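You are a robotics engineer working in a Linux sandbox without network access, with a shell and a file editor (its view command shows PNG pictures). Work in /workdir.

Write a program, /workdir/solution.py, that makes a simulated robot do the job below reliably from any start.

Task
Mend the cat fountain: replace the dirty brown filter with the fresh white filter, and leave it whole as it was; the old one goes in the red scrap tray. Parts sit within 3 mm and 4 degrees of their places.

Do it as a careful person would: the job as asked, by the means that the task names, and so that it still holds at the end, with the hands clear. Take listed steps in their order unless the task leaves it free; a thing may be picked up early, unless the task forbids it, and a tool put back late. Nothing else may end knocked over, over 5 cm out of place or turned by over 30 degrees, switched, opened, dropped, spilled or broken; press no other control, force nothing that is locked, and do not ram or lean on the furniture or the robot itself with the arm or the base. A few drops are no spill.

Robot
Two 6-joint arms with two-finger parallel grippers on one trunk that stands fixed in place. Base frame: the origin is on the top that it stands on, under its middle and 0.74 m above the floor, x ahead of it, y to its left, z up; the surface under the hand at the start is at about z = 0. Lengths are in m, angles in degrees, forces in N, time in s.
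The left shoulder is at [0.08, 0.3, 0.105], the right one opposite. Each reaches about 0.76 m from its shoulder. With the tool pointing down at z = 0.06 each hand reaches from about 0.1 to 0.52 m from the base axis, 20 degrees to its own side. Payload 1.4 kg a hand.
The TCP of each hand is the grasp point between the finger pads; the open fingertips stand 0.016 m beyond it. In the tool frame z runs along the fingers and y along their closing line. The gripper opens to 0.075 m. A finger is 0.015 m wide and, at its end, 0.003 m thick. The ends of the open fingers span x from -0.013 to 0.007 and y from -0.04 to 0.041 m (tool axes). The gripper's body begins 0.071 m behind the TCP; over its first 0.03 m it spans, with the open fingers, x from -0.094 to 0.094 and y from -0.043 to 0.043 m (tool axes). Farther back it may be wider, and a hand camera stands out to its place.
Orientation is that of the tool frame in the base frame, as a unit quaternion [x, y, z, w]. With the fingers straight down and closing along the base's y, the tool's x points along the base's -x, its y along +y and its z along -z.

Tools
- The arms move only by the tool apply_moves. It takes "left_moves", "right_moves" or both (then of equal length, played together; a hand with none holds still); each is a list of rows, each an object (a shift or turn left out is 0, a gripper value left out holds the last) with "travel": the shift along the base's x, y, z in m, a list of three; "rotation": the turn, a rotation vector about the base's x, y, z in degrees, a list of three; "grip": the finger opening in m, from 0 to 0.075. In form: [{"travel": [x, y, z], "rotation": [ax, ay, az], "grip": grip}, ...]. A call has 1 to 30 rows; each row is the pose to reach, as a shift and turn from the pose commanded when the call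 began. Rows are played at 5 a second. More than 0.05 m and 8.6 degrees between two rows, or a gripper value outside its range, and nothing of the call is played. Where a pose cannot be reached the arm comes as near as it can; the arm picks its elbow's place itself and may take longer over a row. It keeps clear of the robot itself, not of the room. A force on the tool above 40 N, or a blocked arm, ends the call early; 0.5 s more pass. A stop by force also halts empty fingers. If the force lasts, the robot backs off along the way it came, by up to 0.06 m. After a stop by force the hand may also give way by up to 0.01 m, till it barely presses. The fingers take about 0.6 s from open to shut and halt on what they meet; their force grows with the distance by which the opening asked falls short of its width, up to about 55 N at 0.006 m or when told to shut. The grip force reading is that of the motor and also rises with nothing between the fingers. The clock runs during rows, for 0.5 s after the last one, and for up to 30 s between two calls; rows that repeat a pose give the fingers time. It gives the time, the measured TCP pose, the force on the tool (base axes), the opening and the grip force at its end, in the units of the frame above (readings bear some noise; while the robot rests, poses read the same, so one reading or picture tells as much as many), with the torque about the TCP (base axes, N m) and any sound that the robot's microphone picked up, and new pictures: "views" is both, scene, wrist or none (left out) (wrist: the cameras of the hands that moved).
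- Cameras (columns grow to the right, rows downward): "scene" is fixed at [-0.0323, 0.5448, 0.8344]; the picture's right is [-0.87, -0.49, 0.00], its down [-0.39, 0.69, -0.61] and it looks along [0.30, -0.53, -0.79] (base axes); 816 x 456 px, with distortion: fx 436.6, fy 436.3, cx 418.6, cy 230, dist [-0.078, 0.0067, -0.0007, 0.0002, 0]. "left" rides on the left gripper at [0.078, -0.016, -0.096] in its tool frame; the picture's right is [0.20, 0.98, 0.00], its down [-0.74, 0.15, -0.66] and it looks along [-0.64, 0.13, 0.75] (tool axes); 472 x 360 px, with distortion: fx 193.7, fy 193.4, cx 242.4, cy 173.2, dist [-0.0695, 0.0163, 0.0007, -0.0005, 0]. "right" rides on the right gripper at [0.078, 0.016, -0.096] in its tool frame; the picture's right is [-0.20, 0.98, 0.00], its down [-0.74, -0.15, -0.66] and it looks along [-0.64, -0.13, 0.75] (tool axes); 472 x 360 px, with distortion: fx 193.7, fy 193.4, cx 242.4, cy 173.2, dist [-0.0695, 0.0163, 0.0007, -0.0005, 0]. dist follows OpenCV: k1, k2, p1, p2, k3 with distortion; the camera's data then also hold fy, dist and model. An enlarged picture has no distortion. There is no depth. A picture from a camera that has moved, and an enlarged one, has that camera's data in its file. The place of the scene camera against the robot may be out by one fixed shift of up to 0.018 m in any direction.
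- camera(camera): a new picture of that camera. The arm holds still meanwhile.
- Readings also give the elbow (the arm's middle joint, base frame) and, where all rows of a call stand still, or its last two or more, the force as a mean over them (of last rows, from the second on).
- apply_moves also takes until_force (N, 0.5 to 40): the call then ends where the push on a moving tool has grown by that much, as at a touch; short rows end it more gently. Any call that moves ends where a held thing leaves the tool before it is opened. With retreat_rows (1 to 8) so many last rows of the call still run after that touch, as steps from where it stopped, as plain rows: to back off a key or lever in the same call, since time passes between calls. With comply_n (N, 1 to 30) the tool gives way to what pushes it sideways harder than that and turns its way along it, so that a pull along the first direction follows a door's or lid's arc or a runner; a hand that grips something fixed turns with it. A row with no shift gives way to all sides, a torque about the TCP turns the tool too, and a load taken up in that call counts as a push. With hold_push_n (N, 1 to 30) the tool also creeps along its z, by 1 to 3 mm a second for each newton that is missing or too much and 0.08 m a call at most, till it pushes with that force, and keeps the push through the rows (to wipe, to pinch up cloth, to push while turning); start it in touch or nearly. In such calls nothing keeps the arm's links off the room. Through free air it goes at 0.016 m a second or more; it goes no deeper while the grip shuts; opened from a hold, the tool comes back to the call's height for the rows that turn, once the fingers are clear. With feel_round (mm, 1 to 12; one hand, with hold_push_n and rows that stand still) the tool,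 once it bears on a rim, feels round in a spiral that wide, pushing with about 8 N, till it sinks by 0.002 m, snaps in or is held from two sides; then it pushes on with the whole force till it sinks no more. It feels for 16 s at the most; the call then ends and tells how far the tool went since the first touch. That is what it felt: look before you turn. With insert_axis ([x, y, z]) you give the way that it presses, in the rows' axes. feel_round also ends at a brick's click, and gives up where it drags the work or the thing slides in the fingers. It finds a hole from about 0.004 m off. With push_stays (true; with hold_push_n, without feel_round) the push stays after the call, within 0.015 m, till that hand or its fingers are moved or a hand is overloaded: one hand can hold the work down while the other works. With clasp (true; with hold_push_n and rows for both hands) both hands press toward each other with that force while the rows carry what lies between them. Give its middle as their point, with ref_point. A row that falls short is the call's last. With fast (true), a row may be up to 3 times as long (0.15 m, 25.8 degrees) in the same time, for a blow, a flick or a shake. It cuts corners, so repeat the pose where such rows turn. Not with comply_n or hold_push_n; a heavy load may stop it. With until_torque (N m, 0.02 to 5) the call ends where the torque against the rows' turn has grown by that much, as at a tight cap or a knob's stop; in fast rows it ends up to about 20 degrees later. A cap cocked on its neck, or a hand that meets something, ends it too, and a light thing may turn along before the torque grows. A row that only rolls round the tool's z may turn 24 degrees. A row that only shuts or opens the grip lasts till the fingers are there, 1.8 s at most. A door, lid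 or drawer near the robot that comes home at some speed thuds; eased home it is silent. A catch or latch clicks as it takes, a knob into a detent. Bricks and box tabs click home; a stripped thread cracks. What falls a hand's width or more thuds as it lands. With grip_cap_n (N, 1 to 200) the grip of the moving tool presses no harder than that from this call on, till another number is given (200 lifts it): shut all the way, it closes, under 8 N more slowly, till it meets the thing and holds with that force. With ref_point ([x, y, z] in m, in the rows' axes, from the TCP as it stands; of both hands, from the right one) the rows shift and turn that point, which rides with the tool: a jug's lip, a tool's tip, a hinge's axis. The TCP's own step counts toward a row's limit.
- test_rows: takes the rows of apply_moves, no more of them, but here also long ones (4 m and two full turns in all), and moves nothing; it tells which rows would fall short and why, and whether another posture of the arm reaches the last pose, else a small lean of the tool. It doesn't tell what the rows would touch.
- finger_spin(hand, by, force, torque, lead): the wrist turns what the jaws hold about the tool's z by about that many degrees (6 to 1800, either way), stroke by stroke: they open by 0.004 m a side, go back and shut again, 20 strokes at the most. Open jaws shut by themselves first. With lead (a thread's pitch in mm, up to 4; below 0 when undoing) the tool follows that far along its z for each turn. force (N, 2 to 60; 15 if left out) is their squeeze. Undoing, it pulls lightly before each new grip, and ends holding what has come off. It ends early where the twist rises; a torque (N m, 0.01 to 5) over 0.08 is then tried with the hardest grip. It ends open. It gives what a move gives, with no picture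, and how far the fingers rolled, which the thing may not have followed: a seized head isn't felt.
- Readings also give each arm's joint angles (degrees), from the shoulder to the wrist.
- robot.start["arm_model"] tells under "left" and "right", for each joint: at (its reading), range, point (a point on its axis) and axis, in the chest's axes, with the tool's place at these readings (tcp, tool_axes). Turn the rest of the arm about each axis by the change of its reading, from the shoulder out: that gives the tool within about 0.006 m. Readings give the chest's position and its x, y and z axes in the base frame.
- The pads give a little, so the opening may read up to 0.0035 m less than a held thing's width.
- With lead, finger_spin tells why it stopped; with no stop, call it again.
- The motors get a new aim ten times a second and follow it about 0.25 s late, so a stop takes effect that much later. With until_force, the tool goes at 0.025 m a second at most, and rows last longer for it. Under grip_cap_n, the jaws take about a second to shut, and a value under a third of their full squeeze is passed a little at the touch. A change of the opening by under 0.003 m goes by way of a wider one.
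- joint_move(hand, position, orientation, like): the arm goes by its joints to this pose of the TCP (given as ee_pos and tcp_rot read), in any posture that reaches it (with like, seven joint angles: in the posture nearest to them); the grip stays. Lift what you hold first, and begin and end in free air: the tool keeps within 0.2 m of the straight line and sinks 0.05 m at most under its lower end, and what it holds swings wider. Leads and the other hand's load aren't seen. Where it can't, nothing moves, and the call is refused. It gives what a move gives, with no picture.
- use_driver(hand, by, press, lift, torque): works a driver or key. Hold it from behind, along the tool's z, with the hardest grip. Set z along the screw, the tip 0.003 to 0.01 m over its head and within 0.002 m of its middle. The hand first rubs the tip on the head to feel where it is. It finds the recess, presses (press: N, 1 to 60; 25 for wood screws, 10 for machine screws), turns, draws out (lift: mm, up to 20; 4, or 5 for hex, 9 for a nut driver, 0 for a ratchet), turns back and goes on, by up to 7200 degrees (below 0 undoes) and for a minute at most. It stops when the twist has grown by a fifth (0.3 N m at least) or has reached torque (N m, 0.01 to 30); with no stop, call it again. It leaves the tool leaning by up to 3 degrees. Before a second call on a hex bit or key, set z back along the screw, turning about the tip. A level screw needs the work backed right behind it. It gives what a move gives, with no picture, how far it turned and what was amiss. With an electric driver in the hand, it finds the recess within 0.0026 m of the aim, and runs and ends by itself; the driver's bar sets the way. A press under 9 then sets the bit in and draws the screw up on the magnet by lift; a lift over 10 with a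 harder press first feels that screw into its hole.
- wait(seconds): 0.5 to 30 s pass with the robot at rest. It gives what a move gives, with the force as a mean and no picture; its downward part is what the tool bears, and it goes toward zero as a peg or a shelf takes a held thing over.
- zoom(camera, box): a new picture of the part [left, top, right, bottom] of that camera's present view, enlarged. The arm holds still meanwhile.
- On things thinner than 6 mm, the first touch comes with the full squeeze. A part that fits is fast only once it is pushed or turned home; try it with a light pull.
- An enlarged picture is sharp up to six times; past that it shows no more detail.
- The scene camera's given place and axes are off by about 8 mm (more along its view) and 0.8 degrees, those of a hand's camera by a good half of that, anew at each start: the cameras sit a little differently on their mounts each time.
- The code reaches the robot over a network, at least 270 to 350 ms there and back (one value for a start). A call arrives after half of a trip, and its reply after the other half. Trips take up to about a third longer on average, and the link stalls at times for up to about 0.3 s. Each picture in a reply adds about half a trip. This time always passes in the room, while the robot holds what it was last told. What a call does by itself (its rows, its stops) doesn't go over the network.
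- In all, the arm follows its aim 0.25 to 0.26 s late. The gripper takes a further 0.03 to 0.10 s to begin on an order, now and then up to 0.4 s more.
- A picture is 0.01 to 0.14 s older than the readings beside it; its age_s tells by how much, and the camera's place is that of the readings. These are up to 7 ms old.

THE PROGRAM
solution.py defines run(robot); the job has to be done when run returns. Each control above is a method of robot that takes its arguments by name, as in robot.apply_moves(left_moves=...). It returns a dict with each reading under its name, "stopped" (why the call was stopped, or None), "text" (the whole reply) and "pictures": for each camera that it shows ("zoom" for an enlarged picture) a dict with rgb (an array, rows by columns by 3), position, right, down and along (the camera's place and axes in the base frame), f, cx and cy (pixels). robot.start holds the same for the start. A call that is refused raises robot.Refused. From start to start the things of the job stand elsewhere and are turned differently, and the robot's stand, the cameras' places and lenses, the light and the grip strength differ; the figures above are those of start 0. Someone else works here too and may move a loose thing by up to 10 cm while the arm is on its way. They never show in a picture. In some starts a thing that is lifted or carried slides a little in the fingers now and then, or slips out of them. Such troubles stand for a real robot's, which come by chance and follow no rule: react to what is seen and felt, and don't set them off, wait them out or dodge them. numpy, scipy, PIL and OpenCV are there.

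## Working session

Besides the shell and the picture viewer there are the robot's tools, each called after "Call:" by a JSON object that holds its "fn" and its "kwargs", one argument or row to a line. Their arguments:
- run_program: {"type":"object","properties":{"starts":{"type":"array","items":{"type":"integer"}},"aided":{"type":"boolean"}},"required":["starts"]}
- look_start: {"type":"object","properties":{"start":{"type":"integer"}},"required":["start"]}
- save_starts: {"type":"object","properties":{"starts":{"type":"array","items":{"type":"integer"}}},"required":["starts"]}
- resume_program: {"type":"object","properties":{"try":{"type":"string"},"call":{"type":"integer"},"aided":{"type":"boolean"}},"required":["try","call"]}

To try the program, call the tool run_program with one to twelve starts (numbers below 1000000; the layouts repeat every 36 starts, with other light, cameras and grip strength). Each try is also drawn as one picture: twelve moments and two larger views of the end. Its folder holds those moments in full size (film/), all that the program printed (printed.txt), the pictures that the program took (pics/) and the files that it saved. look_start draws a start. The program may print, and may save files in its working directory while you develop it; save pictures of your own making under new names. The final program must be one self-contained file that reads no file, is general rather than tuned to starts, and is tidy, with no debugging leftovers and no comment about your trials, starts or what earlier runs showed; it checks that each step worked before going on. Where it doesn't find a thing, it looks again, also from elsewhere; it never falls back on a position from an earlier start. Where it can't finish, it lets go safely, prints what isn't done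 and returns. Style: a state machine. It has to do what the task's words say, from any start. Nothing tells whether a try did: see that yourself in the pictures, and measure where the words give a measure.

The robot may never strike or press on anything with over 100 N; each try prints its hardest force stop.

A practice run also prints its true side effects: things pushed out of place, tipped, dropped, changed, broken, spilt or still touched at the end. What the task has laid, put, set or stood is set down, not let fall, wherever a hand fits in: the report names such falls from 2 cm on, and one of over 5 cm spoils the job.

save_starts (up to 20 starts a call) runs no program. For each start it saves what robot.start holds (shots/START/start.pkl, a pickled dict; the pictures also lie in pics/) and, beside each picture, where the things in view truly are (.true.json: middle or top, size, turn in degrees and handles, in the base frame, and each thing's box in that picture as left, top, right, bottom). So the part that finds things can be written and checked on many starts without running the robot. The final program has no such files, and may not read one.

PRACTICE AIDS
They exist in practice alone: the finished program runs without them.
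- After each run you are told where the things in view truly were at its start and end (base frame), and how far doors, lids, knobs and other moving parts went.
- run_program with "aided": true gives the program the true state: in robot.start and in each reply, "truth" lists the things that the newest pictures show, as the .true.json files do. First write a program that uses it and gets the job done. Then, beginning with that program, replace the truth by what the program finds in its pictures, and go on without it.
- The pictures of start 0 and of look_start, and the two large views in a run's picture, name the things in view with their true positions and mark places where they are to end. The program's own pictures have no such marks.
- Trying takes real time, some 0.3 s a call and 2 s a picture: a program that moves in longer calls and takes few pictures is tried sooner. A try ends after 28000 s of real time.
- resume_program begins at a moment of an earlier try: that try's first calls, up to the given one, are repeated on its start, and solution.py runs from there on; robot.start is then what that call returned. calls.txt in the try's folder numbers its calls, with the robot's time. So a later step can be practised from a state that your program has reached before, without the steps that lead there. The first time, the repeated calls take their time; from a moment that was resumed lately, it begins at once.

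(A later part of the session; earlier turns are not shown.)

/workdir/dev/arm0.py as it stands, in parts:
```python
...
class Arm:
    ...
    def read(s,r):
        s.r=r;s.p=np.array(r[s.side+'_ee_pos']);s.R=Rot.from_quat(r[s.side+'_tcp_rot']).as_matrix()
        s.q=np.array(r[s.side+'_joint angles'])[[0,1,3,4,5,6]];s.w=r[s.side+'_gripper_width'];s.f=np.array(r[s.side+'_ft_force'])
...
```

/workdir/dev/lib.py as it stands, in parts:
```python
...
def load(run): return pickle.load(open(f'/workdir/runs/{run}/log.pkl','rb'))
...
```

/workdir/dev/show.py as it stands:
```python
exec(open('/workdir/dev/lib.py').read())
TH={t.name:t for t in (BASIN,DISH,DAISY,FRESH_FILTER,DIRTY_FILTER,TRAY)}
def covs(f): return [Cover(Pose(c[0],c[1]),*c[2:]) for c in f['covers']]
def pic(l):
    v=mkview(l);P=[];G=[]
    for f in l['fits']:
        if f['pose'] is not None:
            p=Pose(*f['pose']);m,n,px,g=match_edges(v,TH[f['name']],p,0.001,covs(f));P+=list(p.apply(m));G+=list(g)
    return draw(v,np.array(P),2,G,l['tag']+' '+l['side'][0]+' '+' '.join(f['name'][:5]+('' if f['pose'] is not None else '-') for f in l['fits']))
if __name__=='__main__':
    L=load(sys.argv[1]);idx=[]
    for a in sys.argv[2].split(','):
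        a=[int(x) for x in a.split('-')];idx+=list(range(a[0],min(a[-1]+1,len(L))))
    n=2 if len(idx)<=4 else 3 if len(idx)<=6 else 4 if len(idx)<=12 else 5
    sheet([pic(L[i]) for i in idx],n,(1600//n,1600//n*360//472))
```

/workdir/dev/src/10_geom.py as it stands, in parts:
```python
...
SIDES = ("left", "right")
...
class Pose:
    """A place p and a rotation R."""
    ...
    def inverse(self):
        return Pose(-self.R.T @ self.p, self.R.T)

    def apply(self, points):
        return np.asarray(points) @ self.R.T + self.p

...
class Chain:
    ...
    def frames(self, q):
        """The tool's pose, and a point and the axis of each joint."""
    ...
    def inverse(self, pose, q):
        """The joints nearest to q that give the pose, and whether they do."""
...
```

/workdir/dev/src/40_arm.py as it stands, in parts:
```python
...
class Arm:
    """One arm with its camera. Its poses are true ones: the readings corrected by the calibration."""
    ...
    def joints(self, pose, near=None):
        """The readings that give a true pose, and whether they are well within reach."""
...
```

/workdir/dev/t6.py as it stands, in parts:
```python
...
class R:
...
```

Call:
{"fn": "run_program", "kwargs": {
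  "starts": [4,8,31,12,22,26,32,6],
  "aided": true
}}

```text
start 4: the program ran to its end; ended at 664 s after 436 calls; force stops 0; side effects: none; picture: runs/012_start4/film.png
truly, at the start (base frame, m): fountain basin middle [0.229, -0.016, 0.063], turned -136.0 degrees; fresh white filter middle [0.261, -0.299, 0.013], turned 50.0 degrees; blue fountain dish middle [0.229, -0.016, 0.095], turned -136.0 degrees; daisy spout middle [0.229, -0.016, 0.13], turned -136.0 degrees; scrap tray top [0.261, 0.296, 0.004], turned -115.0 degrees; red scrap tray middle [0.261, 0.296, 0.013], turned -115.0 degrees; leaflet middle [0.523, -0.132, 0.133], turned -86.0 degrees; can of pet food middle [0.65, 0.58, 0.055], turned -82.0 degrees
truly, at the end (base frame, m): fountain basin middle [0.229, -0.016, 0.063], turned -136.0 degrees; blue fountain dish middle [0.23, -0.016, 0.095], turned -136.0 degrees; daisy spout middle [0.229, -0.016, 0.13], turned -136.0 degrees; dirty brown filter middle [0.263, 0.297, 0.017], turned -74.0 degrees; scrap tray top [0.261, 0.296, 0.004], turned -115.0 degrees; red scrap tray middle [0.261, 0.296, 0.013], turned -115.0 degrees; leaflet middle [0.523, -0.132, 0.133], turned -86.0 degrees
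GRASP: the dish has moved
The fountain is whole, with the fresh filter in it; the dirty one lies in the tray.

start 8: the program ran to its end; ended at 664 s after 386 calls; force stops 0; side effects: none; picture: runs/012_start8/film.png
truly, at the start (base frame, m): fountain basin middle [0.219, -0.166, 0.063], turned -100.0 degrees; fresh white filter middle [0.245, -0.423, 0.013], turned 38.0 degrees; blue fountain dish middle [0.219, -0.166, 0.095], turned -100.0 degrees; daisy spout middle [0.219, -0.166, 0.13], turned -100.0 degrees; scrap tray top [0.18, 0.071, 0.004], turned -105.0 degrees; leaflet middle [0.582, -0.255, 0.133], turned -96.0 degrees; can of pet food middle [0.65, 0.38, 0.055], turned -82.0 degrees; red scrap tray middle [0.18, 0.071, 0.013], turned -105.0 degrees
truly, at the end (base frame, m): fountain basin middle [0.219, -0.166, 0.063], turned -100.0 degrees; blue fountain dish middle [0.221, -0.166, 0.095], turned -99.0 degrees; daisy spout middle [0.219, -0.166, 0.13], turned -100.0 degrees; dirty brown filter middle [0.183, 0.078, 0.017], turned -69.0 degrees; scrap tray top [0.18, 0.071, 0.004], turned -105.0 degrees; red scrap tray middle [0.18, 0.071, 0.013], turned -105.0 degrees; leaflet middle [0.582, -0.255, 0.133], turned -96.0 degrees
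GRASP: the hand met something over the daisy
GRASP: the hand met something over the daisy
The fountain is whole, with the fresh filter in it; the dirty one lies in the tray.

start 31: the program ran to its end; ended at 390 s after 225 calls; force stops 0; side effects: none; picture: runs/012_start31/film.png
truly, at the start (base frame, m): fountain basin middle [0.374, 0.211, 0.063], turned -120.0 degrees; fresh white filter middle [0.208, 0.078, 0.013], turned -139.0 degrees; blue fountain dish middle [0.374, 0.211, 0.095], turned -120.0 degrees; daisy spout middle [0.374, 0.211, 0.13], turned -120.0 degrees; scrap tray top [0.518, 0.462, 0.004], turned -158.0 degrees; red scrap tray middle [0.518, 0.462, 0.013], turned -158.0 degrees; leaflet middle [0.677, 0.094, 0.133], turned -148.0 degrees
truly, at the end (base frame, m): fountain basin middle [0.374, 0.211, 0.063], turned -120.0 degrees; fresh white filter middle [0.208, 0.078, 0.013], turned -139.0 degrees; blue fountain dish middle [0.374, 0.211, 0.095], turned -120.0 degrees; daisy spout middle [0.374, 0.211, 0.13], turned -120.0 degrees; scrap tray top [0.518, 0.462, 0.004], turned -158.0 degrees; red scrap tray middle [0.518, 0.462, 0.013], turned -158.0 degrees
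CALIBRATE: the dish is out of sight
CALIBRATE: the dish is out of sight
CALIBRATE: the dish is out of sight
CALIBRATE: the dish is out of sight
CALIBRATE: the dish is out of sight
CALIBRATE: the dish is out of sight
CALIBRATE: the dish is out of sight
CALIBRATE: the dish is out of sight
Not done: daisy aside; dish aside; dirty filter into the tray; fresh filter onto the pipe; dish onto the pipe; daisy onto the pipe

start 12: the program ran to its end; ended at 519 s after 338 calls; force stops 0; side effects: none; picture: runs/012_start12/film.png
truly, at the start (base frame, m): fountain basin middle [0.2, 0.092, 0.063], turned -119.0 degrees; fresh white filter middle [0.168, -0.152, 0.013], turned 149.0 degrees; blue fountain dish middle [0.2, 0.092, 0.095], turned -119.0 degrees; daisy spout middle [0.2, 0.092, 0.13], turned -119.0 degrees; scrap tray top [0.251, 0.393, 0.004], turned -112.0 degrees; red scrap tray middle [0.251, 0.393, 0.013], turned -112.0 degrees; leaflet middle [0.535, 0.126, 0.133], turned -93.0 degrees
truly, at the end (base frame, m): fountain basin middle [0.2, 0.092, 0.063], turned -119.0 degrees; fresh white filter middle [0.2, 0.092, 0.069], turned 178.0 degrees; blue fountain dish middle [0.177, 0.656, 0.015], turned 17.0 degrees; daisy spout middle [0.328, 0.567, 0.018], turned -11.0 degrees; dirty brown filter middle [0.255, 0.404, 0.017], turned -31.0 degrees; scrap tray top [0.251, 0.393, 0.004], turned -112.0 degrees; red scrap tray middle [0.251, 0.393, 0.013], turned -112.0 degrees; leaflet middle [0.535, 0.126, 0.133], turned -93.0 degrees
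THREAD: the right arm was stopped (it fell short)
THREAD: the right arm was stopped (it fell short)
THREAD: the right arm was stopped (it fell short)
THREAD: the right arm was stopped (it fell short)
CARRY: the left arm was stopped (it fell short)
THREAD: the right arm was stopped (it fell short)
THREAD: the right arm was stopped (it fell short)
THREAD: the right arm was stopped (it fell short)
Not done: fresh filter onto the pipe; dish onto the pipe; daisy onto the pipe

start 22: the program ran to its end; ended at 596 s after 364 calls; force stops 0; side effects: none; picture: runs/012_start22/film.png
truly, at the start (base frame, m): fountain basin middle [0.236, 0.068, 0.063], turned -148.0 degrees; fresh white filter middle [0.226, -0.159, 0.013], turned -32.0 degrees; blue fountain dish middle [0.236, 0.068, 0.095], turned -148.0 degrees; daisy spout middle [0.236, 0.068, 0.13], turned -148.0 degrees; scrap tray top [0.373, 0.377, 0.004], turned -86.0 degrees; red scrap tray middle [0.373, 0.377, 0.013], turned -86.0 degrees; leaflet middle [0.598, 0.085, 0.133], turned -93.0 degrees
truly, at the end (base frame, m): fountain basin middle [0.236, 0.068, 0.063], turned -148.0 degrees; blue fountain dish middle [0.238, 0.067, 0.095], turned -148.0 degrees; daisy spout middle [0.236, 0.068, 0.13], turned -148.0 degrees; dirty brown filter middle [0.377, 0.38, 0.017], turned -75.0 degrees; scrap tray top [0.373, 0.377, 0.004], turned -86.0 degrees; red scrap tray middle [0.373, 0.377, 0.013], turned -86.0 degrees; leaflet middle [0.598, 0.085, 0.133], turned -93.0 degrees
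The fountain is whole, with the fresh filter in it; the dirty one lies in the tray.

start 26: the program ran to its end; ended at 599 s after 380 calls; force stops 0; side effects: none; picture: runs/012_start26/film.png
truly, at the start (base frame, m): fountain basin middle [0.264, 0.054, 0.063], turned -95.0 degrees; fresh white filter middle [0.318, -0.22, 0.013], turned -172.0 degrees; blue fountain dish middle [0.264, 0.054, 0.095], turned -95.0 degrees; daisy spout middle [0.264, 0.054, 0.13], turned -95.0 degrees; scrap tray top [0.235, 0.324, 0.004], turned -71.0 degrees; red scrap tray middle [0.235, 0.324, 0.013], turned -71.0 degrees; leaflet middle [0.577, 0.176, 0.133], turned -76.0 degrees; can of pet food middle [0.65, 0.63, 0.055], turned -82.0 degrees
truly, at the end (base frame, m): fountain basin middle [0.264, 0.054, 0.063], turned -95.0 degrees; blue fountain dish middle [0.265, 0.053, 0.095], turned -95.0 degrees; daisy spout middle [0.264, 0.054, 0.13], turned -95.0 degrees; dirty brown filter middle [0.232, 0.331, 0.017], turned -11.0 degrees; scrap tray top [0.235, 0.325, 0.004], turned -71.0 degrees; red scrap tray middle [0.235, 0.325, 0.013], turned -71.0 degrees; leaflet middle [0.577, 0.176, 0.133], turned -76.0 degrees
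The fountain is whole, with the fresh filter in it; the dirty one lies in the tray.

start 32: the program ran to its end; ended at 443 s after 263 calls; force stops 0; side effects: none; picture: runs/012_start32/film.png
truly, at the start (base frame, m): fountain basin middle [0.356, 0.193, 0.063], turned -84.0 degrees; fresh white filter middle [0.132, 0.12, 0.013], turned -115.0 degrees; blue fountain dish middle [0.356, 0.193, 0.095], turned -84.0 degrees; daisy spout middle [0.356, 0.193, 0.13], turned -84.0 degrees; scrap tray top [0.237, 0.442, 0.004], turned -100.0 degrees; red scrap tray middle [0.237, 0.442, 0.013], turned -100.0 degrees; leaflet middle [0.613, 0.109, 0.133], turned -90.0 degrees
truly, at the end (base frame, m): fountain basin middle [0.356, 0.193, 0.063], turned -84.0 degrees; fresh white filter middle [0.131, 0.118, 0.013], turned -116.0 degrees; blue fountain dish middle [0.039, 0.626, 0.015], turned 26.0 degrees; daisy spout middle [0.25, 0.666, 0.018], turned -3.0 degrees; dirty brown filter middle [0.24, 0.443, 0.017], turned -29.0 degrees; scrap tray top [0.237, 0.442, 0.004], turned -100.0 degrees; red scrap tray middle [0.237, 0.442, 0.013], turned -100.0 degrees; leaflet middle [0.613, 0.109, 0.133], turned -90.0 degrees
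CARRY: the left arm was stopped (it fell short)
CARRY: the left arm was stopped (it fell short)
CARRY: the left arm was stopped (it fell short)
CARRY: the left arm was stopped (it fell short)
CARRY: the left arm was stopped (it fell short)
CARRY: the left arm was stopped (it fell short)
CARRY: the left arm was stopped (it fell short)
CARRY: the left arm was stopped (it fell short)
Not done: fresh filter onto the pipe; dish onto the pipe; daisy onto the pipe

start 6: the program ran to its end; ended at 603 s after 378 calls; force stops 0; side effects: none; picture: runs/012_start6/film.png
truly, at the start (base frame, m): fountain basin middle [0.238, -0.059, 0.063], turned -70.0 degrees; fresh white filter middle [0.28, -0.316, 0.013], turned 145.0 degrees; blue fountain dish middle [0.238, -0.059, 0.095], turned -70.0 degrees; daisy spout middle [0.238, -0.059, 0.13], turned -70.0 degrees; scrap tray top [0.272, 0.274, 0.004], turned -115.0 degrees; red scrap tray middle [0.272, 0.274, 0.013], turned -115.0 degrees; leaflet middle [0.552, 0.117, 0.133], turned -80.0 degrees; can of pet food middle [0.65, 0.58, 0.055], turned -82.0 degrees
truly, at the end (base frame, m): fountain basin middle [0.238, -0.059, 0.063], turned -70.0 degrees; blue fountain dish middle [0.239, -0.059, 0.095], turned -70.0 degrees; daisy spout middle [0.238, -0.059, 0.13], turned -70.0 degrees; dirty brown filter middle [0.272, 0.276, 0.017], turned -13.0 degrees; scrap tray top [0.272, 0.274, 0.004], turned -115.0 degrees; red scrap tray middle [0.272, 0.274, 0.013], turned -115.0 degrees; leaflet middle [0.552, 0.117, 0.133], turned -80.0 degrees
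The fountain is whole, with the fresh filter in it; the dirty one lies in the tray.
```

```bash
cd /workdir/runs; head -40 012_start31/log.txt | cut -c1-220; echo ......; grep -n "fresh filter', 'onto" -A14 012_start12/log.txt | head -90 | cut -c1-330
```

```text
WAKE ('daisy', 'aside')  call 0 t=0
   !! apply_moves None | head pan, tilt: [25.7, 58.1] | None
   !! apply_moves None | head pan, tilt: [25.7, 58.1] | None
   !! apply_moves None | head pan, tilt: [25.7, 58.1] | None
   tips left [-2.6 -1.2 -6.4]
   !! apply_moves None | head pan, tilt: [25.7, 58.1] | None
   !! apply_moves None | head pan, tilt: [25.7, 58.1] | None
   !! apply_moves None | head pan, tilt: [25.7, 58.1] | None
   tips right [-7.1  0.1  2.4]
CALIBRATE ('daisy', 'aside')  call 12 t=20
   #7 l dish~: [373.3 211.7  81.7] tilt 0.9 yaw -1.7 d=[1.3 3.7 1.7]  [true [374, 211] z 80 tilt 0 yaw -120.0]
   !! apply_moves None | head pan, tilt: [25.7, 58.1] | None
   #8 l dish~: [373.1 211.3  81. ] tilt 0.9 yaw -2.1 d=[-0.2 -0.3 -0.7]  [true [374, 211] z 80 tilt 0 yaw -120.0]
   cal left [-0.   0.1  0.4 -0.2 -0.8  0.2 -2.6 -1.1 -6.4  0.   0.  -0. ] worst 1.4
   !! apply_moves None | head pan, tilt: [25.7, 58.1] | None
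   #9 l dish~: [374.8 206.4  79.9] tilt 0.3 yaw -2.2 d=[ 2.5 -0.3 -0.1]  [true [374, 211] z 80 tilt 0 yaw -120.0]
   cal left [ 0.  -0.2  0.6 -0.  -0.6  1.  -2.5 -1.2 -6.4 -0.  -0.1  0. ] worst 1.4
   !! apply_moves None | head pan, tilt: [25.7, 58.1] | None
   #10 l dish~: [372.8 205.6  80.7] tilt 0.2 yaw -1.2 d=[-0.4 -1.6  0.5]  [true [374, 211] z 80 tilt 0 yaw -120.0]
   cal left [ 0.  -0.7  1.2  0.  -0.4  1.4 -2.5 -1.2 -6.4 -0.  -0.1  0. ] worst 1.4
   !! apply_moves None | head pan, tilt: [25.7, 58.1] | None
   #11 l dish~: [370.9 209.5  79.7] tilt 0.2 yaw -0.6 d=[ 0.9  1.7 -0.8]  [true [374, 211] z 80 tilt 0 yaw -120.0]
   cal left [-0.  -0.7  1.2 -0.  -0.5  1.3 -2.5 -1.2 -6.4 -0.  -0.1  0. ] worst 1.4
   !! apply_moves None | head pan, tilt: [25.7, 58.1] | None
   !! apply_moves None | head pan, tilt: [25.7, 58.1] | None
   #12 r dish~: None guess [371.2 208.9  80. ]  [true [374, 211] z 80 tilt 0 yaw -120.0]
   #13 r dish: None guess [371.2 208.9  80. ]  [true [374, 211] z 80 tilt 0 yaw -120.0]
   #13 r dish~: None guess [371.2 208.9  80. ]  [true [374, 211] z 80 tilt 0 yaw -120.0]
   #15 r dish~: None guess [384. 280.  80.]  [true [374, 211] z 80 tilt 0 yaw -120.0]
  TROUBLE Trouble('the dish is out of sight')
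WAKE ('daisy', 'aside')  call 28 t=45
   !! apply_moves None | head pan, tilt: [25.7, 58.1] | None
   !! apply_moves None | head pan, tilt: [25.7, 58.1] | None
   !! apply_moves None | head pan, tilt: [25.7, 58.1] | None
   tips left [-2.6 -1.2 -6.3]
   !! apply_moves None | head pan, tilt: [25.7, 58.1] | None
   !! apply_moves None | head pan, tilt: [25.7, 58.1] | None
   !! apply_moves None | head pan, tilt: [25.7, 58.1] | None
   tips right [-7.1  0.1  2.3]
CALIBRATE ('daisy', 'aside')  call 40 t=67
......
107:PLAN ('fresh filter', 'onto the pipe')  call 190 t=340
108-   plan right ('lean 15', '[185.1  99.5  56. ] tilt 0.0 yaw 1.6', 'r 0.19 0.42')
109:APPROACH ('fresh filter', 'onto the pipe')  call 192 t=344
110-   #64 r fresh filter: [ 165.5 -149.    -3.3] tilt 0.6 yaw -30.0 d=[-0.2 -2.  -5. ]  [true [168, -152] z 0 tilt 0 yaw 149.0]
111-   plan right ('lean 15', '[185.1  99.5  56. ] tilt 0.0 yaw 1.6', 'r 0.18 0.42')
112:GRASP ('fresh filter', 'onto the pipe')  call 195 t=349
113-   lower: off [0.  2.2 2. ]
114-   #65 r fresh filter: [ 164.5 -150.    -3.4] tilt 0.7 yaw -30.0 d=[-0.9 -1.  -0.1]  [true [168, -152] z 0 tilt 0 yaw 149.0]
115-   lower: off [ 0.3  0.3 -0.3]
116-   #66 r fresh filter: [ 163.4 -149.6   -3.2] tilt 0.7 yaw -26.0 d=[-1.1  0.3  0.2]  [true [168, -152] z 0 tilt 0 yaw 149.0]
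117-   #67 r fresh filter: [ 163.2 -149.9   -3.2] tilt 0.7 yaw -26.0 d=[-0.2 -0.3 -0. ]  [true [168, -152] z 0 tilt 0 yaw 149.0]
118-   #68 r fresh filter: [ 163.5 -149.9   -3.1] tilt 0.5 yaw -27.0 d=[0.3 0.  0.1]  [true [168, -152] z 0 tilt 0 yaw 149.0]
119-   grip 0.0000 -> 0.0299
120:LIFT ('fresh filter', 'onto the pipe')  call 216 t=380
121-   #69 r fresh filter: [ 163.4 -151.7  136.8] tilt 1.3 yaw -26.7 d=[-0.4  0.  -0. ]  [true [165, -156] z 139 tilt 1 yaw 150.0]
122:CARRY ('fresh filter', 'onto the pipe')  call 218 t=385
123-   #70 l basin: [187.4  97.6  -1. ] tilt 0.3 yaw 1.6 d=[ 2.3 -1.9 -1. ]  [true [200, 92] z 0 tilt 0 yaw -119.0]
124-   !! apply_moves None | right hand out of reach, approached as far as the arm can: row 11 (row 11: the arm would meet the other arm; short by 0.008 m and 1.0 degrees) / the right forearm leant on something, up to 5 N | None
125-   #71 r fresh filter: [188.   89.5 142.2] tilt 0.0 yaw 1.1 d=[-1.   0.   0.4]  [true [202, 83] z 142 tilt 0 yaw 177.0]
126:THREAD ('fresh filter', 'onto the pipe')  call 222 t=394
127-   #72 l fresh filter: [191.   87.6 141.2] tilt 0.4 yaw -2.9 d=[ 3.  -1.9 -1.1]  [true [202, 82] z 142 tilt 0 yaw 177.0]
128-   #72 l basin: [187.5  97.   -1. ] tilt 0.2 yaw 1.6 d=[ 0.1 -0.7 -1. ]  [true [200, 92] z 0 tilt 0 yaw -119.0]
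129-  => [  2.9  -9.5 142.2] tilt 0.3 yaw -2.9
130-   !! apply_moves None | right hand out of reach, approached as far as the arm can: row 1 (row 1: the arm would meet the other arm; short by 0.009 m and 1.0 degrees) | None
131-   #73 l fresh filter: [190.8  87.4 141.2] tilt 0.4 yaw -2.8 d=[ 2.  -1.2 -1. ]  [true [202, 82] z 142 tilt 0 yaw 177.0]
132-   #73 l basin: [187.5  97.   -1. ] tilt 0.2 yaw 1.6 d=[ 0.   0.1 -1. ]  [true [200, 92] z 0 tilt 0 yaw -119.0]
133-  => [  2.7  -9.7 142.2] tilt 0.4 yaw -2.8
134-   !! apply_moves None | right hand out of reach, approached as far as the arm can: row 1 (row 1: the arm would meet the other arm; short by 0.004 m and 0.0 degrees) | None
135-   #74 l fresh filter: [190.7  86.8 141. ] tilt 0.3 yaw -3.8 d=[ 2.2 -1.6 -1.1]  [true [202, 82] z 142 tilt 0 yaw 177.0]
136-   #74 l basin: [187.6  97.1  -1.1] tilt 0.2 yaw 1.6 d=[ 0.   0.  -1.1]  [true [200, 92] z 0 tilt 0 yaw -119.0]
137-  => [  2.6 -10.4 142. ] tilt 0.2 yaw -3.8
138-   !! apply_moves None | right hand out of reach, approached as far as the arm can: row 2 (row 2: the arm would meet the other arm; short by 0.006 m and 0.0 degrees) | None
139-  TROUBLE Trouble('the right arm was stopped (it fell short)')
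140:LIFT ('fresh filter', 'onto the pipe')  call 228 t=401
141-   #75 r fresh filter: [187.2  89.8 140.8] tilt 0.1 yaw 0.3 d=[-1.   0.7 -0. ]  [true [201, 83] z 140 tilt 0 yaw 177.0]
142:CARRY ('fresh filter', 'onto the pipe')  call 230 t=402
143-   !! apply_moves None | left hand out of reach, approached as far as the arm can: row 2 (row 2: the arm would meet the other arm; short by 0.017 m and 3.0 degrees) | None
144-   #76 l basin: [188.   97.2  -1.1] tilt 0.2 yaw 1.6 d=[ 0.4  0.1 -1.1]  [true [200, 92] z 0 tilt 0 yaw -119.0]
145-   #77 r fresh filter: [187.1  89.7 140.7] tilt 0.1 yaw 0.3 d=[-0.1 -0.  -0.1]  [true [201, 83] z 140 tilt 0 yaw 177.0]
146:THREAD ('fresh filter', 'onto the pipe')  call 233 t=405
147-   #78 l fresh filter: [190.5  88.  139.1] tilt 0.3 yaw -2.7 d=[ 3.4 -1.7 -1.6]  [true [201, 83] z 140 tilt 0 yaw 177.0]
148-   #78 l basin: [188.   97.2  -1.1] tilt 0.2 yaw 1.6 d=[-0.   0.1 -1.1]  [true [200, 92] z 0 tilt 0 yaw -119.0]
149-  => [  2.   -9.4 140.1] tilt 0.1 yaw -2.7
150-   !! apply_moves None | right hand out of reach, approached as far as the arm can: row 1 (row 1: the arm would meet the other arm; short by 0.015 m and 2.0 degrees) | None
151-   #79 l fresh filter: [190.4  88.  139.1] tilt 0.3 yaw -2.6 d=[ 2.5 -1.  -1.5]  [true [201, 83] z 140 tilt 0 yaw 177.0]
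152-   #79 l basin: [188.   97.2  -1.1] tilt 0.2 yaw 1.6 d=[ 0.1 -0.  -1.1]  [true [200, 92] z 0 tilt 0 yaw -119.0]
153-  => [  1.9  -9.4 140.1] tilt 0.1 yaw -2.6
154-   !! apply_moves None | right hand out of reach, approached as far as the arm can: row 1 (row 1: the arm would meet the other arm; short by 0.003 m and 0.0 degrees) | None
155-   #80 l fresh filter: [190.5  89.  138.6] tilt 0.4 yaw -2.5 d=[ 2.6 -0.8 -1. ]  [true [202, 84] z 140 tilt 0 yaw 177.0]
156-   #80 l basin: [187.7  97.1  -0.9] tilt 0.2 yaw 1.6 d=[-0.3 -0.1 -0.9]  [true [200, 92] z 0 tilt 0 yaw -119.0]
157-  => [  2.3  -8.3 139.5] tilt 0.3 yaw -2.5
158-   !! apply_moves None | right hand out of reach, approached as far as the arm can: row 2 (row 2: the arm would meet the other arm; short by 0.003 m and 0.0 degrees) | None
159-   #81 l fresh filter: [190.   88.2 133.2] tilt 1.0 yaw -2.2 d=[ 2.7 -0.5 -0.7]  [true [201, 83] z 133 tilt 1 yaw 177.0]
160-   #81 l basin: [188.   97.1  -0.6] tilt 0.2 yaw 1.6 d=[ 0.3  0.  -0.6]  [true [200, 92] z 0 tilt 0 yaw -119.0]
--
168:LIFT ('fresh filter', 'onto the pipe')  call 243 t=416
169-   #83 r fresh filter: [186.4  89.4 133.8] tilt 0.5 yaw 0.8 d=[-0.7  0.8  0.2]  [true [201, 83] z 133 tilt 1 yaw 177.0]
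170:CARRY ('fresh filter', 'onto the pipe')  call 245 t=417
171-   !! apply_moves None | left hand out of reach, approached as far as the arm can: row 2 (row 2: the arm would meet the other arm; short by 0.01 m and 1.0 degrees) | None
172-   #84 l basin: [188.5  97.8  -0.8] tilt 0.2 yaw 1.6 d=[ 0.4  0.7 -0.8]  [true [200, 92] z 0 tilt 0 yaw -119.0]
173-   !! apply_moves None | right hand out of reach, approached as far as the arm can: row 1 (row 1: the arm would meet the other arm; short by 0.005 m and 0.0 degrees) | None
174-   #85 r fresh filter: [186.1  89.4 133.8] tilt 0.5 yaw 0.9 d=[-0.7  0.7  0.2]  [true [200, 83] z 132 tilt 1 yaw 177.0]
175:THREAD ('fresh filter', 'onto the pipe')  call 249 t=421
176-   #86 l fresh filter: [190.1  88.3 132.4] tilt 0.9 yaw -2.1 d=[ 4.  -1.1 -1.3]  [true [200, 83] z 132 tilt 1 yaw 177.0]
177-   #86 l basin: [188.5  97.8  -0.8] tilt 0.2 yaw 1.6 d=[ 0.  -0.1 -0.8]  [true [200, 92] z 0 tilt 0 yaw -119.0]
178-  => [  1.1  -9.7 133.3] tilt 0.7 yaw -2.1
179-   !! apply_moves None | right hand out of reach, approached as far as the arm can: row 1 (row 1: the arm would meet the other arm; short by 0.01 m and 2.0 degrees) | None
180-   #87 l fresh filter: [190.   88.3 132.4] tilt 0.9 yaw -3.0 d=[ 3.2 -0.5 -1.1]  [true [200, 83] z 132 tilt 1 yaw 177.0]
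181-   #87 l basin: [188.5  97.8  -0.8] tilt 0.2 yaw 1.6 d=[-0.   0.  -0.8]  [true [200, 92] z 0 tilt 0 yaw -119.0]
182-  => [  1.1  -9.7 133.2] tilt 0.7 yaw -3.0
183-   !! apply_moves None | right hand out of reach, approached as far as the arm can: row 1 (row 1: the arm would meet the other arm; short by 0.003 m and 1.0 degrees) | None
184-   #88 l fresh filter: [189.9  88.9 132.6] tilt 1.1 yaw -2.0 d=[ 3.1  0.  -0.9]  [true [200, 83] z 132 tilt 1 yaw 177.0]
185-   #88 l basin: [188.5  97.8  -0.8] tilt 0.2 yaw 1.6 d=[ 0.  -0.  -0.8]  [true [200, 92] z 0 tilt 0 yaw -119.0]
186-  => [  0.9  -9.2 133.4] tilt 0.9 yaw -2.0
187-   !! apply_moves None | right hand out of reach, approached as far as the arm can: row 1 (row 1: the arm would meet the other arm; short by 0.003 m and 0.0 degrees) | None
188-   #89 l fresh filter: [189.9  88.9 132.6] tilt 1.1 yaw -2.0 d=[ 3.2  0.  -0.9]  [true [200, 83] z 132 tilt 1 yaw 177.0]
189-   #89 l basin: [188.5  97.8  -0.8] tilt 0.2 yaw 1.6 d=[ 0.  -0.  -0.8]  [true [200, 92] z 0 tilt 0 yaw -119.0]
--
197:LIFT ('fresh filter', 'onto the pipe')  call 259 t=431
198-   #91 r fresh filter: [185.4  89.5 133.7] tilt 0.6 yaw 2.0 d=[-1.2  0.5  0.2]  [true [200, 83] z 132 tilt 1 yaw 178.0]
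199:CARRY ('fresh filter', 'onto the pipe')  call 261 t=432
200-   !! apply_moves None | left hand out of reach, approached as far as the arm can: row 2 (row 2: the arm would meet the other arm; short by 0.013 m and 2.0 degrees) | None
201-   #92 l basin: [188.4  97.5  -0.7] tilt 0.2 yaw 1.6 d=[-0.5 -0.2 -0.7]  [true [200, 92] z 0 tilt 0 yaw -119.0]
202-   !! apply_moves None | right hand out of reach, approached as far as the arm can: row 1 (row 1: the arm would meet the other arm; short by 0.003 m and 0.0 degrees) | None
203-   #93 r fresh filter: [185.   89.  134.4] tilt 0.6 yaw 2.2 d=[-1.   0.6  0.1]  [true [199, 82] z 133 tilt 1 yaw 178.0]
204:THREAD ('fresh filter', 'onto the pipe')  call 265 t=437
205-   #94 l fresh filter: [188.9  88.  133.4] tilt 1.1 yaw -2.8 d=[ 3.9 -1.  -1. ]  [true [199, 82] z 133 tilt 1 yaw 178.0]
206-   #94 l basin: [188.4  97.5  -0.8] tilt 0.2 yaw 1.6 d=[-0.  -0.  -0.8]  [true [200, 92] z 0 tilt 0 yaw -119.0]
207-  => [  0.1  -9.6 134.2] tilt 0.9 yaw -2.8
208-   !! apply_moves None | right hand out of reach, approached as far as the arm can: row 1 (row 1: the arm would meet the other arm; short by 0.012 m and 2.0 degrees) | None
```

```bash
cd /workdir/runs; grep -n "fresh filter', 'onto" -A14 012_start32/log.txt | head -40 | cut -c1-400; echo .....; grep -n -B14 "TROUBLE" 012_start8/log.txt | cut -c1-200; echo ....; grep -n -B14 "TROUBLE" 012_start4/log.txt | cut -c1-200
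```

```text
107:PLAN ('fresh filter', 'onto the pipe')  call 184 t=331
108-   test: left hand would fall short: row 1 (row 1: joint 4 at its end (1 is at the shoulder); short by 0.195 m and 69.0 degrees; another posture of the arm reaches the last pose)
109-   test: left hand would fall short: row 1 (row 1: joint 4 at its end (1 is at the shoulder); short by 0.195 m and 69.0 degrees; another posture of the arm reaches the last pose)
110-   test: left hand would fall short: row 1 (row 1: joint 4 at its end (1 is at the shoulder); short by 0.195 m and 69.0 degrees; another posture of the arm reaches the last pose)
111-   test: left hand would fall short: row 1 (row 1: joint 4 at its end (1 is at the shoulder); short by 0.195 m and 76.0 degrees; another posture of the arm reaches the last pose)
112-   test: left hand would fall short: row 1 (row 1: joint 4 at its end (1 is at the shoulder); short by 0.195 m and 76.0 degrees; another posture of the arm reaches the last pose)
113-   test: left hand would fall short: row 1 (row 1: joint 4 at its end (1 is at the shoulder); short by 0.195 m and 76.0 degrees; another posture of the arm reaches the last pose)
114-   test: left hand would fall short: row 1 (row 1: joint 4 at its end (1 is at the shoulder); short by 0.197 m and 61.0 degrees; another posture of the arm reaches the last pose)
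115-   test: left hand would fall short: row 1 (row 1: joint 4 at its end (1 is at the shoulder); short by 0.197 m and 61.0 degrees; another posture of the arm reaches the last pose)
116-   test: left hand would fall short: row 1 (row 1: joint 4 at its end (1 is at the shoulder); short by 0.197 m and 61.0 degrees; another posture of the arm reaches the last pose)
117-   test: left hand would fall short: row 1 (row 1: joint 4 at its end (1 is at the shoulder); short by 0.203 m and 71.0 degrees; another posture of the arm reaches the last pose)
118-   test: left hand would fall short: row 1 (row 1: joint 4 at its end (1 is at the shoulder); short by 0.203 m and 71.0 degrees; another posture of the arm reaches the last pose)
119-   test: left hand would fall short: row 1 (row 1: joint 4 at its end (1 is at the shoulder); short by 0.203 m and 71.0 degrees; another posture of the arm reaches the last pose)
120-   plan left ('lean 19', '[367.9 187.1  56. ] tilt 0.0 yaw 33.6', 'r 0.20 0.33')
121:APPROACH ('fresh filter', 'onto the pipe')  call 197 t=331
122-   #64 l fresh filter: [137.9 117.2   1.4] tilt 0.8 yaw 2.0 d=[-1.7 -0.1 -0.5]  [true [132, 120] z 0 tilt 0 yaw -115.0]
123-   plan left ('lean 15', '[367.9 187.1  56. ] tilt 0.0 yaw 33.6', 'r 0.20 0.33')
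124:GRASP ('fresh filter', 'onto the pipe')  call 200 t=345
125-   lower: off [-0.2  0.2 -0.4]
126-   #65 l fresh filter: [138.6 118.5   0.6] tilt 0.7 yaw 4.0 d=[ 0.7  1.3 -0.8]  [true [132, 120] z 0 tilt 0 yaw -115.0]
127-   lower: off [ 0.4  0.3 -0.9]
128-   #66 l fresh filter: [139.4 118.6   0.6] tilt 0.7 yaw 2.0 d=[0.8 0.1 0. ]  [true [132, 120] z 0 tilt 0 yaw -115.0]
129-   #67 l fresh filter: [139.1 118.6   1. ] tilt 0.6 yaw 2.0 d=[-0.3  0.   0.4]  [true [132, 120] z 0 tilt 0 yaw -115.0]
130-   #68 l fresh filter: [139.  118.4   0.9] tilt 0.7 yaw 2.0 d=[-0.1 -0.2 -0.1]  [true [132, 120] z 0 tilt 0 yaw -115.0]
131-   grip 0.0000 -> 0.0309
132:LIFT ('fresh filter', 'onto the pipe')  call 219 t=373
133-   #69 l fresh filter: [139.6 120.8 136.2] tilt 0.6 yaw 3.3 d=[0.4 0.9 0.9]  [true [131, 122] z 134 tilt 1 yaw -114.0]
134:CARRY ('fresh filter', 'onto the pipe')  call 221 t=378
135-   #70 r basin: [366.7 187.   -1.1] tilt 0.2 yaw -0.4 d=[-1.2 -0.1 -1.1]  [true [356, 193] z 0 tilt 0 yaw -84.0]
136-   !! apply_moves None | left hand out of reach, approached as far as the arm can: row 2 (row 2: the arm would meet the other arm; short by 0.011 m and 1.0 degrees) | None
137-  TROUBLE Trouble('the left arm was stopped (it fell short)')
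138:LIFT ('fresh filter', 'onto the pipe')  call 224 t=386
139-   #71 l fresh filter: [152.2 123.  139.7] tilt 0.4 yaw 5.1 d=[-0.   0.5 -0.5]  [true [143, 125] z 138 tilt 1 yaw -112.0]
140:CARRY ('fresh filter', 'onto the pipe')  call 226 t=387
141-   #72 r basin: [366.7 186.9  -1.1] tilt 0.2 yaw -0.4 d=[-0.  -0.1 -1.1]  [true [356, 193] z 0 tilt 0 yaw -84.0]
142-   !! apply_moves None | left hand out of reach, approached as far as the arm can: row 2 (row 2: the arm would meet the other arm; short by 0.028 m and 3.0 degrees) | None
143-  TROUBLE Trouble('the left arm was stopped (it fell short)')
144:LIFT ('fresh filter', 'onto the pipe')  call 228 t=391
145-   #73 l fresh filter: [154.3 122.6 141.1] tilt 0.3 yaw 5.2 d=[-0.   0.2 -0.6]  [true [145, 124] z 140 tilt 0 yaw -112.0]
146:CARRY ('fresh filter', 'onto the pipe')  call 230 t=392
.....
186-   lower: off [0.1 0.4 3.6]
187-RELEASE ('dish', 'onto the pipe')  call 280 t=498
188-   grip 0.0666 -> 0.0663
189-CHECK ('dish', 'onto the pipe')  call 284 t=509
190-   #91 r dish: [ 230.  -164.6   81.1] tilt 0.1 yaw 0.9 d=[ 1.2 -1.  -0.1]  [true [221, -166] z 80 tilt 0 yaw -99.0]
191-PLAN ('daisy', 'onto the pipe')  call 285 t=509
192-   plan right ('lean 15', '[ 230.  -164.6  112. ] tilt 0.0 yaw -9.3', 'r 0.41 0.22')
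193-APPROACH ('daisy', 'onto the pipe')  call 286 t=509
194-   #92 r daisy: [ 384.8 -552.1    4.8] tilt 1.8 yaw -86.1 d=[-1.2 -2.  -0.3]  [true [369, -553] z 0 tilt 0 yaw -176.0]
195-   plan right ('lean 15', '[ 230.  -164.6  112. ] tilt 0.0 yaw -9.3', 'r 0.41 0.22')
196-GRASP ('daisy', 'onto the pipe')  call 289 t=517
197-   lower: off [-0.4 -2.5  1.2]
198-   #93 r daisy: [ 385.8 -550.1    4.6] tilt 1.7 yaw -85.8 d=[ 1.   1.9 -0.2]  [true [369, -553] z 0 tilt 0 yaw -176.0]
199-   lower: off [ 3.8 -4.3 17.2]
200:  TROUBLE Trouble('the hand met something over the daisy')
201-FIND ('daisy', 'onto the pipe')  call 301 t=536
202-   grip 0.0555 -> 0.0554
203-   #94 r daisy: [ 383.5 -552.8    4. ] tilt 1.6 yaw -85.9 d=[-2.3 -2.6 -0.6]  [true [369, -553] z 0 tilt 0 yaw -176.0]
204-PLAN ('daisy', 'onto the pipe')  call 305 t=542
205-   plan right ('lean 15', '[ 230.  -164.6  112. ] tilt 0.0 yaw -9.3', 'r 0.41 0.22')
206-APPROACH ('daisy', 'onto the pipe')  call 306 t=542
207-   #95 r daisy: [ 384.9 -551.6    4.6] tilt 1.8 yaw -85.9 d=[1.4 1.2 0.6]  [true [369, -553] z 0 tilt 0 yaw -176.0]
208-   plan right ('lean 15', '[ 230.  -164.6  112. ] tilt 0.0 yaw -9.3', 'r 0.41 0.22')
209-GRASP ('daisy', 'onto the pipe')  call 309 t=546
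210-   lower: off [-1.  -1.1 -2. ]
211-   #96 r daisy: [ 385.6 -550.1    4.6] tilt 1.6 yaw -85.8 d=[ 0.6  1.4 -0. ]  [true [369, -553] z 0 tilt 0 yaw -176.0]
212-   lower: off [ 1.5 -1.9  9. ]
213:  TROUBLE Trouble('the hand met something over the daisy')
....
198-   lower: off [-1.4 -0.9  2.8]
199-RELEASE ('fresh filter', 'onto the pipe')  call 284 t=437
200-   grip 0.0585 -> 0.0582
201-CHECK ('fresh filter', 'onto the pipe')  call 288 t=447
202-   #91 r fresh filter: [224.  -21.8  56.5] tilt 0.2 yaw 41.3 d=[1.8 0.8 0.8]  [true [229, -17] z 56 tilt 0 yaw 102.0]
203-PLAN ('dish', 'onto the pipe')  call 289 t=447
204-   plan right ('lean 15', '[224.  -21.8  80. ] tilt 0.0 yaw 2.9', 'r 0.31 0.32')
205-APPROACH ('dish', 'onto the pipe')  call 290 t=447
206-   #92 r dish: [ 250.8 -542.5   -0.9] tilt 2.6 yaw -108.0 d=[-1.4 -2.3 -0.3]  [true [269, -533] z 0 tilt 0 yaw 113.0]
207-   plan right ('lean 15', '[224.  -21.8  80. ] tilt 0.0 yaw 2.9', 'r 0.31 0.32')
208-GRASP ('dish', 'onto the pipe')  call 294 t=457
209-   lower: off [ 2.3 -0.4  3.3]
210-   #93 r dish: None guess [ 250.8 -542.5   -0.9]  [true [219, -592] z 0 tilt 0 yaw 113.0]
211-   #93 r dish~: None guess [ 250.8 -542.5   -0.9]  [true [219, -592] z 0 tilt 0 yaw 113.0]
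212:  TROUBLE Trouble('the dish has moved')
```

```bash
cd /workdir; python3 dev/show.py 012_start31 12-15; cp dev/a.jpg dev/b.jpg; python3 dev/show.py 012_start12 70,72,71; cp dev/a.jpg dev/c.jpg; python3 dev/show.py 012_start8 93,96; ls runs/012_start12/film; python3 - <<'EOF'
import cv2,numpy as np
b,c,a=[cv2.imread('/workdir/dev/%s.jpg'%n) for n in 'bca']
f=lambda i:cv2.resize(i,None,fx=.5,fy=.5,interpolation=cv2.INTER_AREA)
b,c,a=f(b),f(c),f(a)
c[c.shape[0]//2:,c.shape[1]//2:]=a[:c.shape[0]//2,:c.shape[1]//2]
cv2.imwrite('/workdir/dev/a.jpg',np.hstack([b,c]))
EOF
```

```text
00_0s.png
01_26s.png
02_48s.png
03_83s.png
04_115s.png
05_150s.png
06_179s.png
07_231s.png
08_296s.png
09_369s.png
10_435s.png
11_519s.png
```

View /workdir/dev/a.jpg

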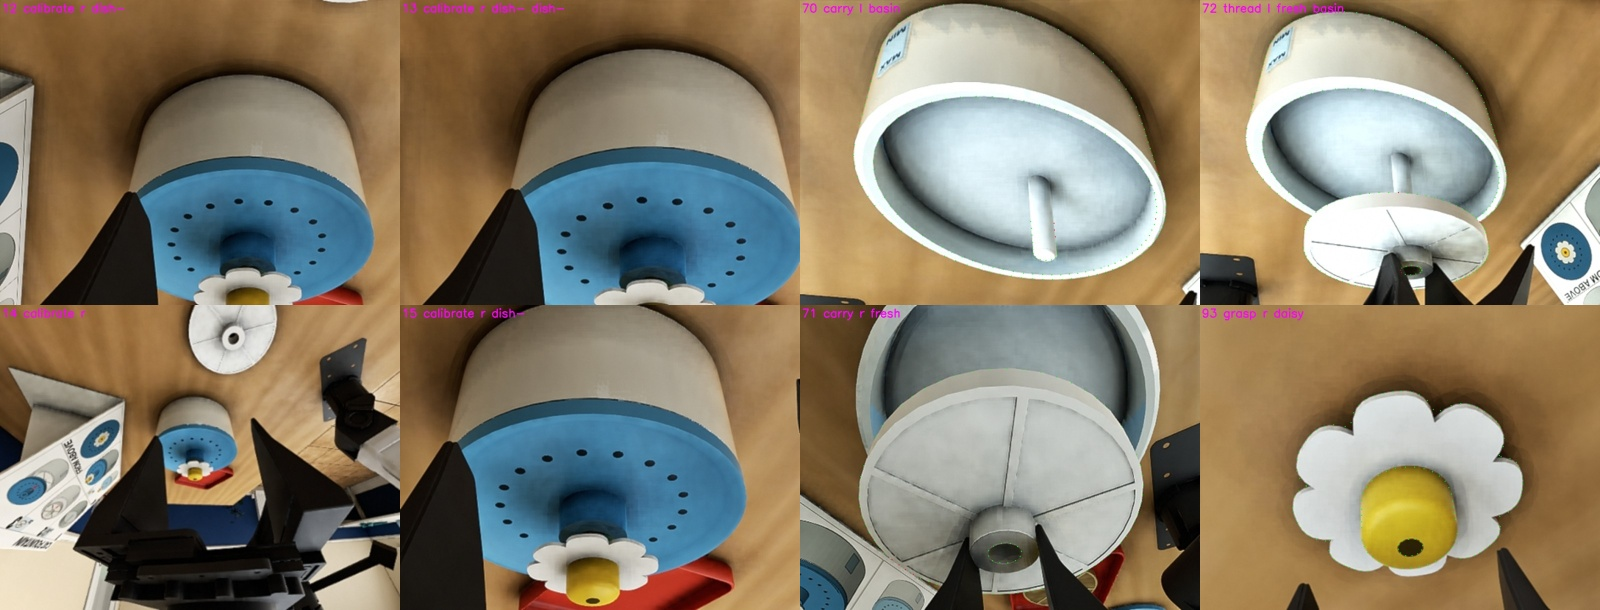

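View /workdir/runs/012_start12/film/10_435s.png

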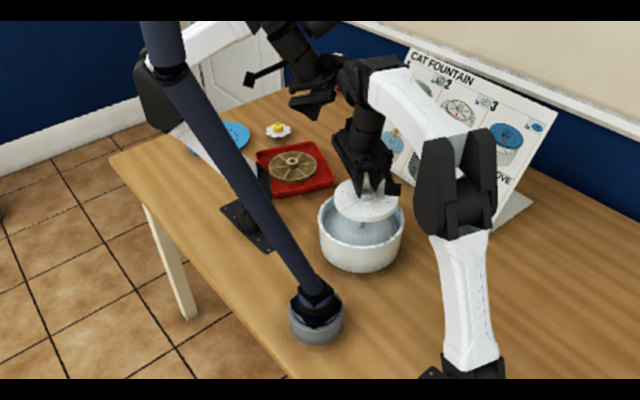

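```bash
cd /workdir/dev; cat > t10.py <<'EOF'
__name__='x';exec(open('/workdir/dev/t6.py').read())
st=pickle.load(open(f'/workdir/shots/0/start.pkl','rb'))
A={s:Arm(R(st),s) for s in SIDES}
def body(a,pose):
    q,ok=a.joints(pose);t,P,_=a.chain.frames(q);return q,P,pose
for run,h,e in (('012_start12',71,72),('012_start32',71,72)):
    L=load(run)
    for i in (h,e):
        l=L[i];q,P,t=body(A[l['side']],Pose(l['tp'],l['tR']));print(run,l['side'],q,'\n',P[2:]*100,'tcp',t.p*100,'cam',l['p']*100,'\nlocal',t.inverse().apply(P[3:])*100)
EOF
python3 t10.py; grep -h "lower: off" ../runs/012_*/log.txt | wc -l; grep -h "!!" ../runs/012_*/log.txt | grep -v "head pan, tilt: [^/]*|" | cut -c1-200 | sed 's/[0-9.]\+/N/g' | sort | uniq -c | sort -rn
```

```text
012_start12 right [71.9 29.3 55.8 80.  89.  -4.7] 
 [[ 10.6 -15.8  33.5]
 [ 18.1   6.9  41.6]
 [ 19.9  12.3  35.4]
 [ 18.9   9.6  31. ]] tcp [18.8  8.7 17.2] cam [15.  -0.2 24.2] 
local [[ -4.4   0.1 -24. ]
 [ -8.3  -0.3 -16.6]
 [ -4.4   0.  -13.1]]
012_start12 left [ 33.9 -35.2  97.4  87.2  99.7 -29.5] 
 [[-5.  37.4 32.1]
 [10.7 26.8 48.8]
 [16.6 22.8 44.4]
 [15.6 24.2 39.4]] tcp [20.6 26.1 26.7] cam [11.8 33.2 31. ] 
local [[ -3.8   1.1 -23.9]
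 [ -7.8   1.9 -16.6]
 [ -4.4  -0.  -13.1]]
012_start32 left [ 62.3 -19.4 109.8  74.8  91.7   7.5] 
 [[ 2.8 36.  35.4]
 [14.3 14.3 41.3]
 [16.9  9.2 35.1]
 [15.7 11.8 30.7]] tcp [15.1 12.5 16.9] cam [ 8.5 19.2 23.3] 
local [[ -4.4   0.2 -24. ]
 [ -8.3  -0.5 -16.6]
 [ -4.4  -0.  -13.1]]
012_start32 right [57.9 18.8 54.2 73.5 90.  -0.2] 
 [[ 11.6 -21.1  35.5]
 [ 23.1  -2.8  48.4]
 [ 27.    3.5  44.4]
 [ 26.3   2.3  39.3]] tcp [28.2  5.3 26. ] cam [21.  -3.9 30.1] 
local [[ -4.4  -0.  -24. ]
 [ -8.3  -0.  -16.6]
 [ -4.4   0.  -13.1]]
138
     38    !! apply_moves None | right hand out of reach, approached as far as the arm can: row N (row N: the arm would meet the other arm; short by N m and N degrees) | None
     18    !! apply_moves None | left hand out of reach, approached as far as the arm can: row N (row N: the arm would meet the other arm; short by N m and N degrees) | None
      7    !! apply_moves None | heard: pop | pop
      5    !! apply_moves None | heard: snap | snap
      2    !! apply_moves None | the right forearm leant on something, up to N N | None
      1    !! apply_moves None | right hand out of reach, approached as far as the arm can: row N (row N: the arm would meet the robot's body; short by N m and N degrees) | None
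      1    !! apply_moves None | right hand out of reach, approached as far as the arm can: row N (row N: the arm would meet the other arm; short by N m and N degrees) / the right forearm leant on som
      1    !! apply_moves None | heard: thud | thud
```

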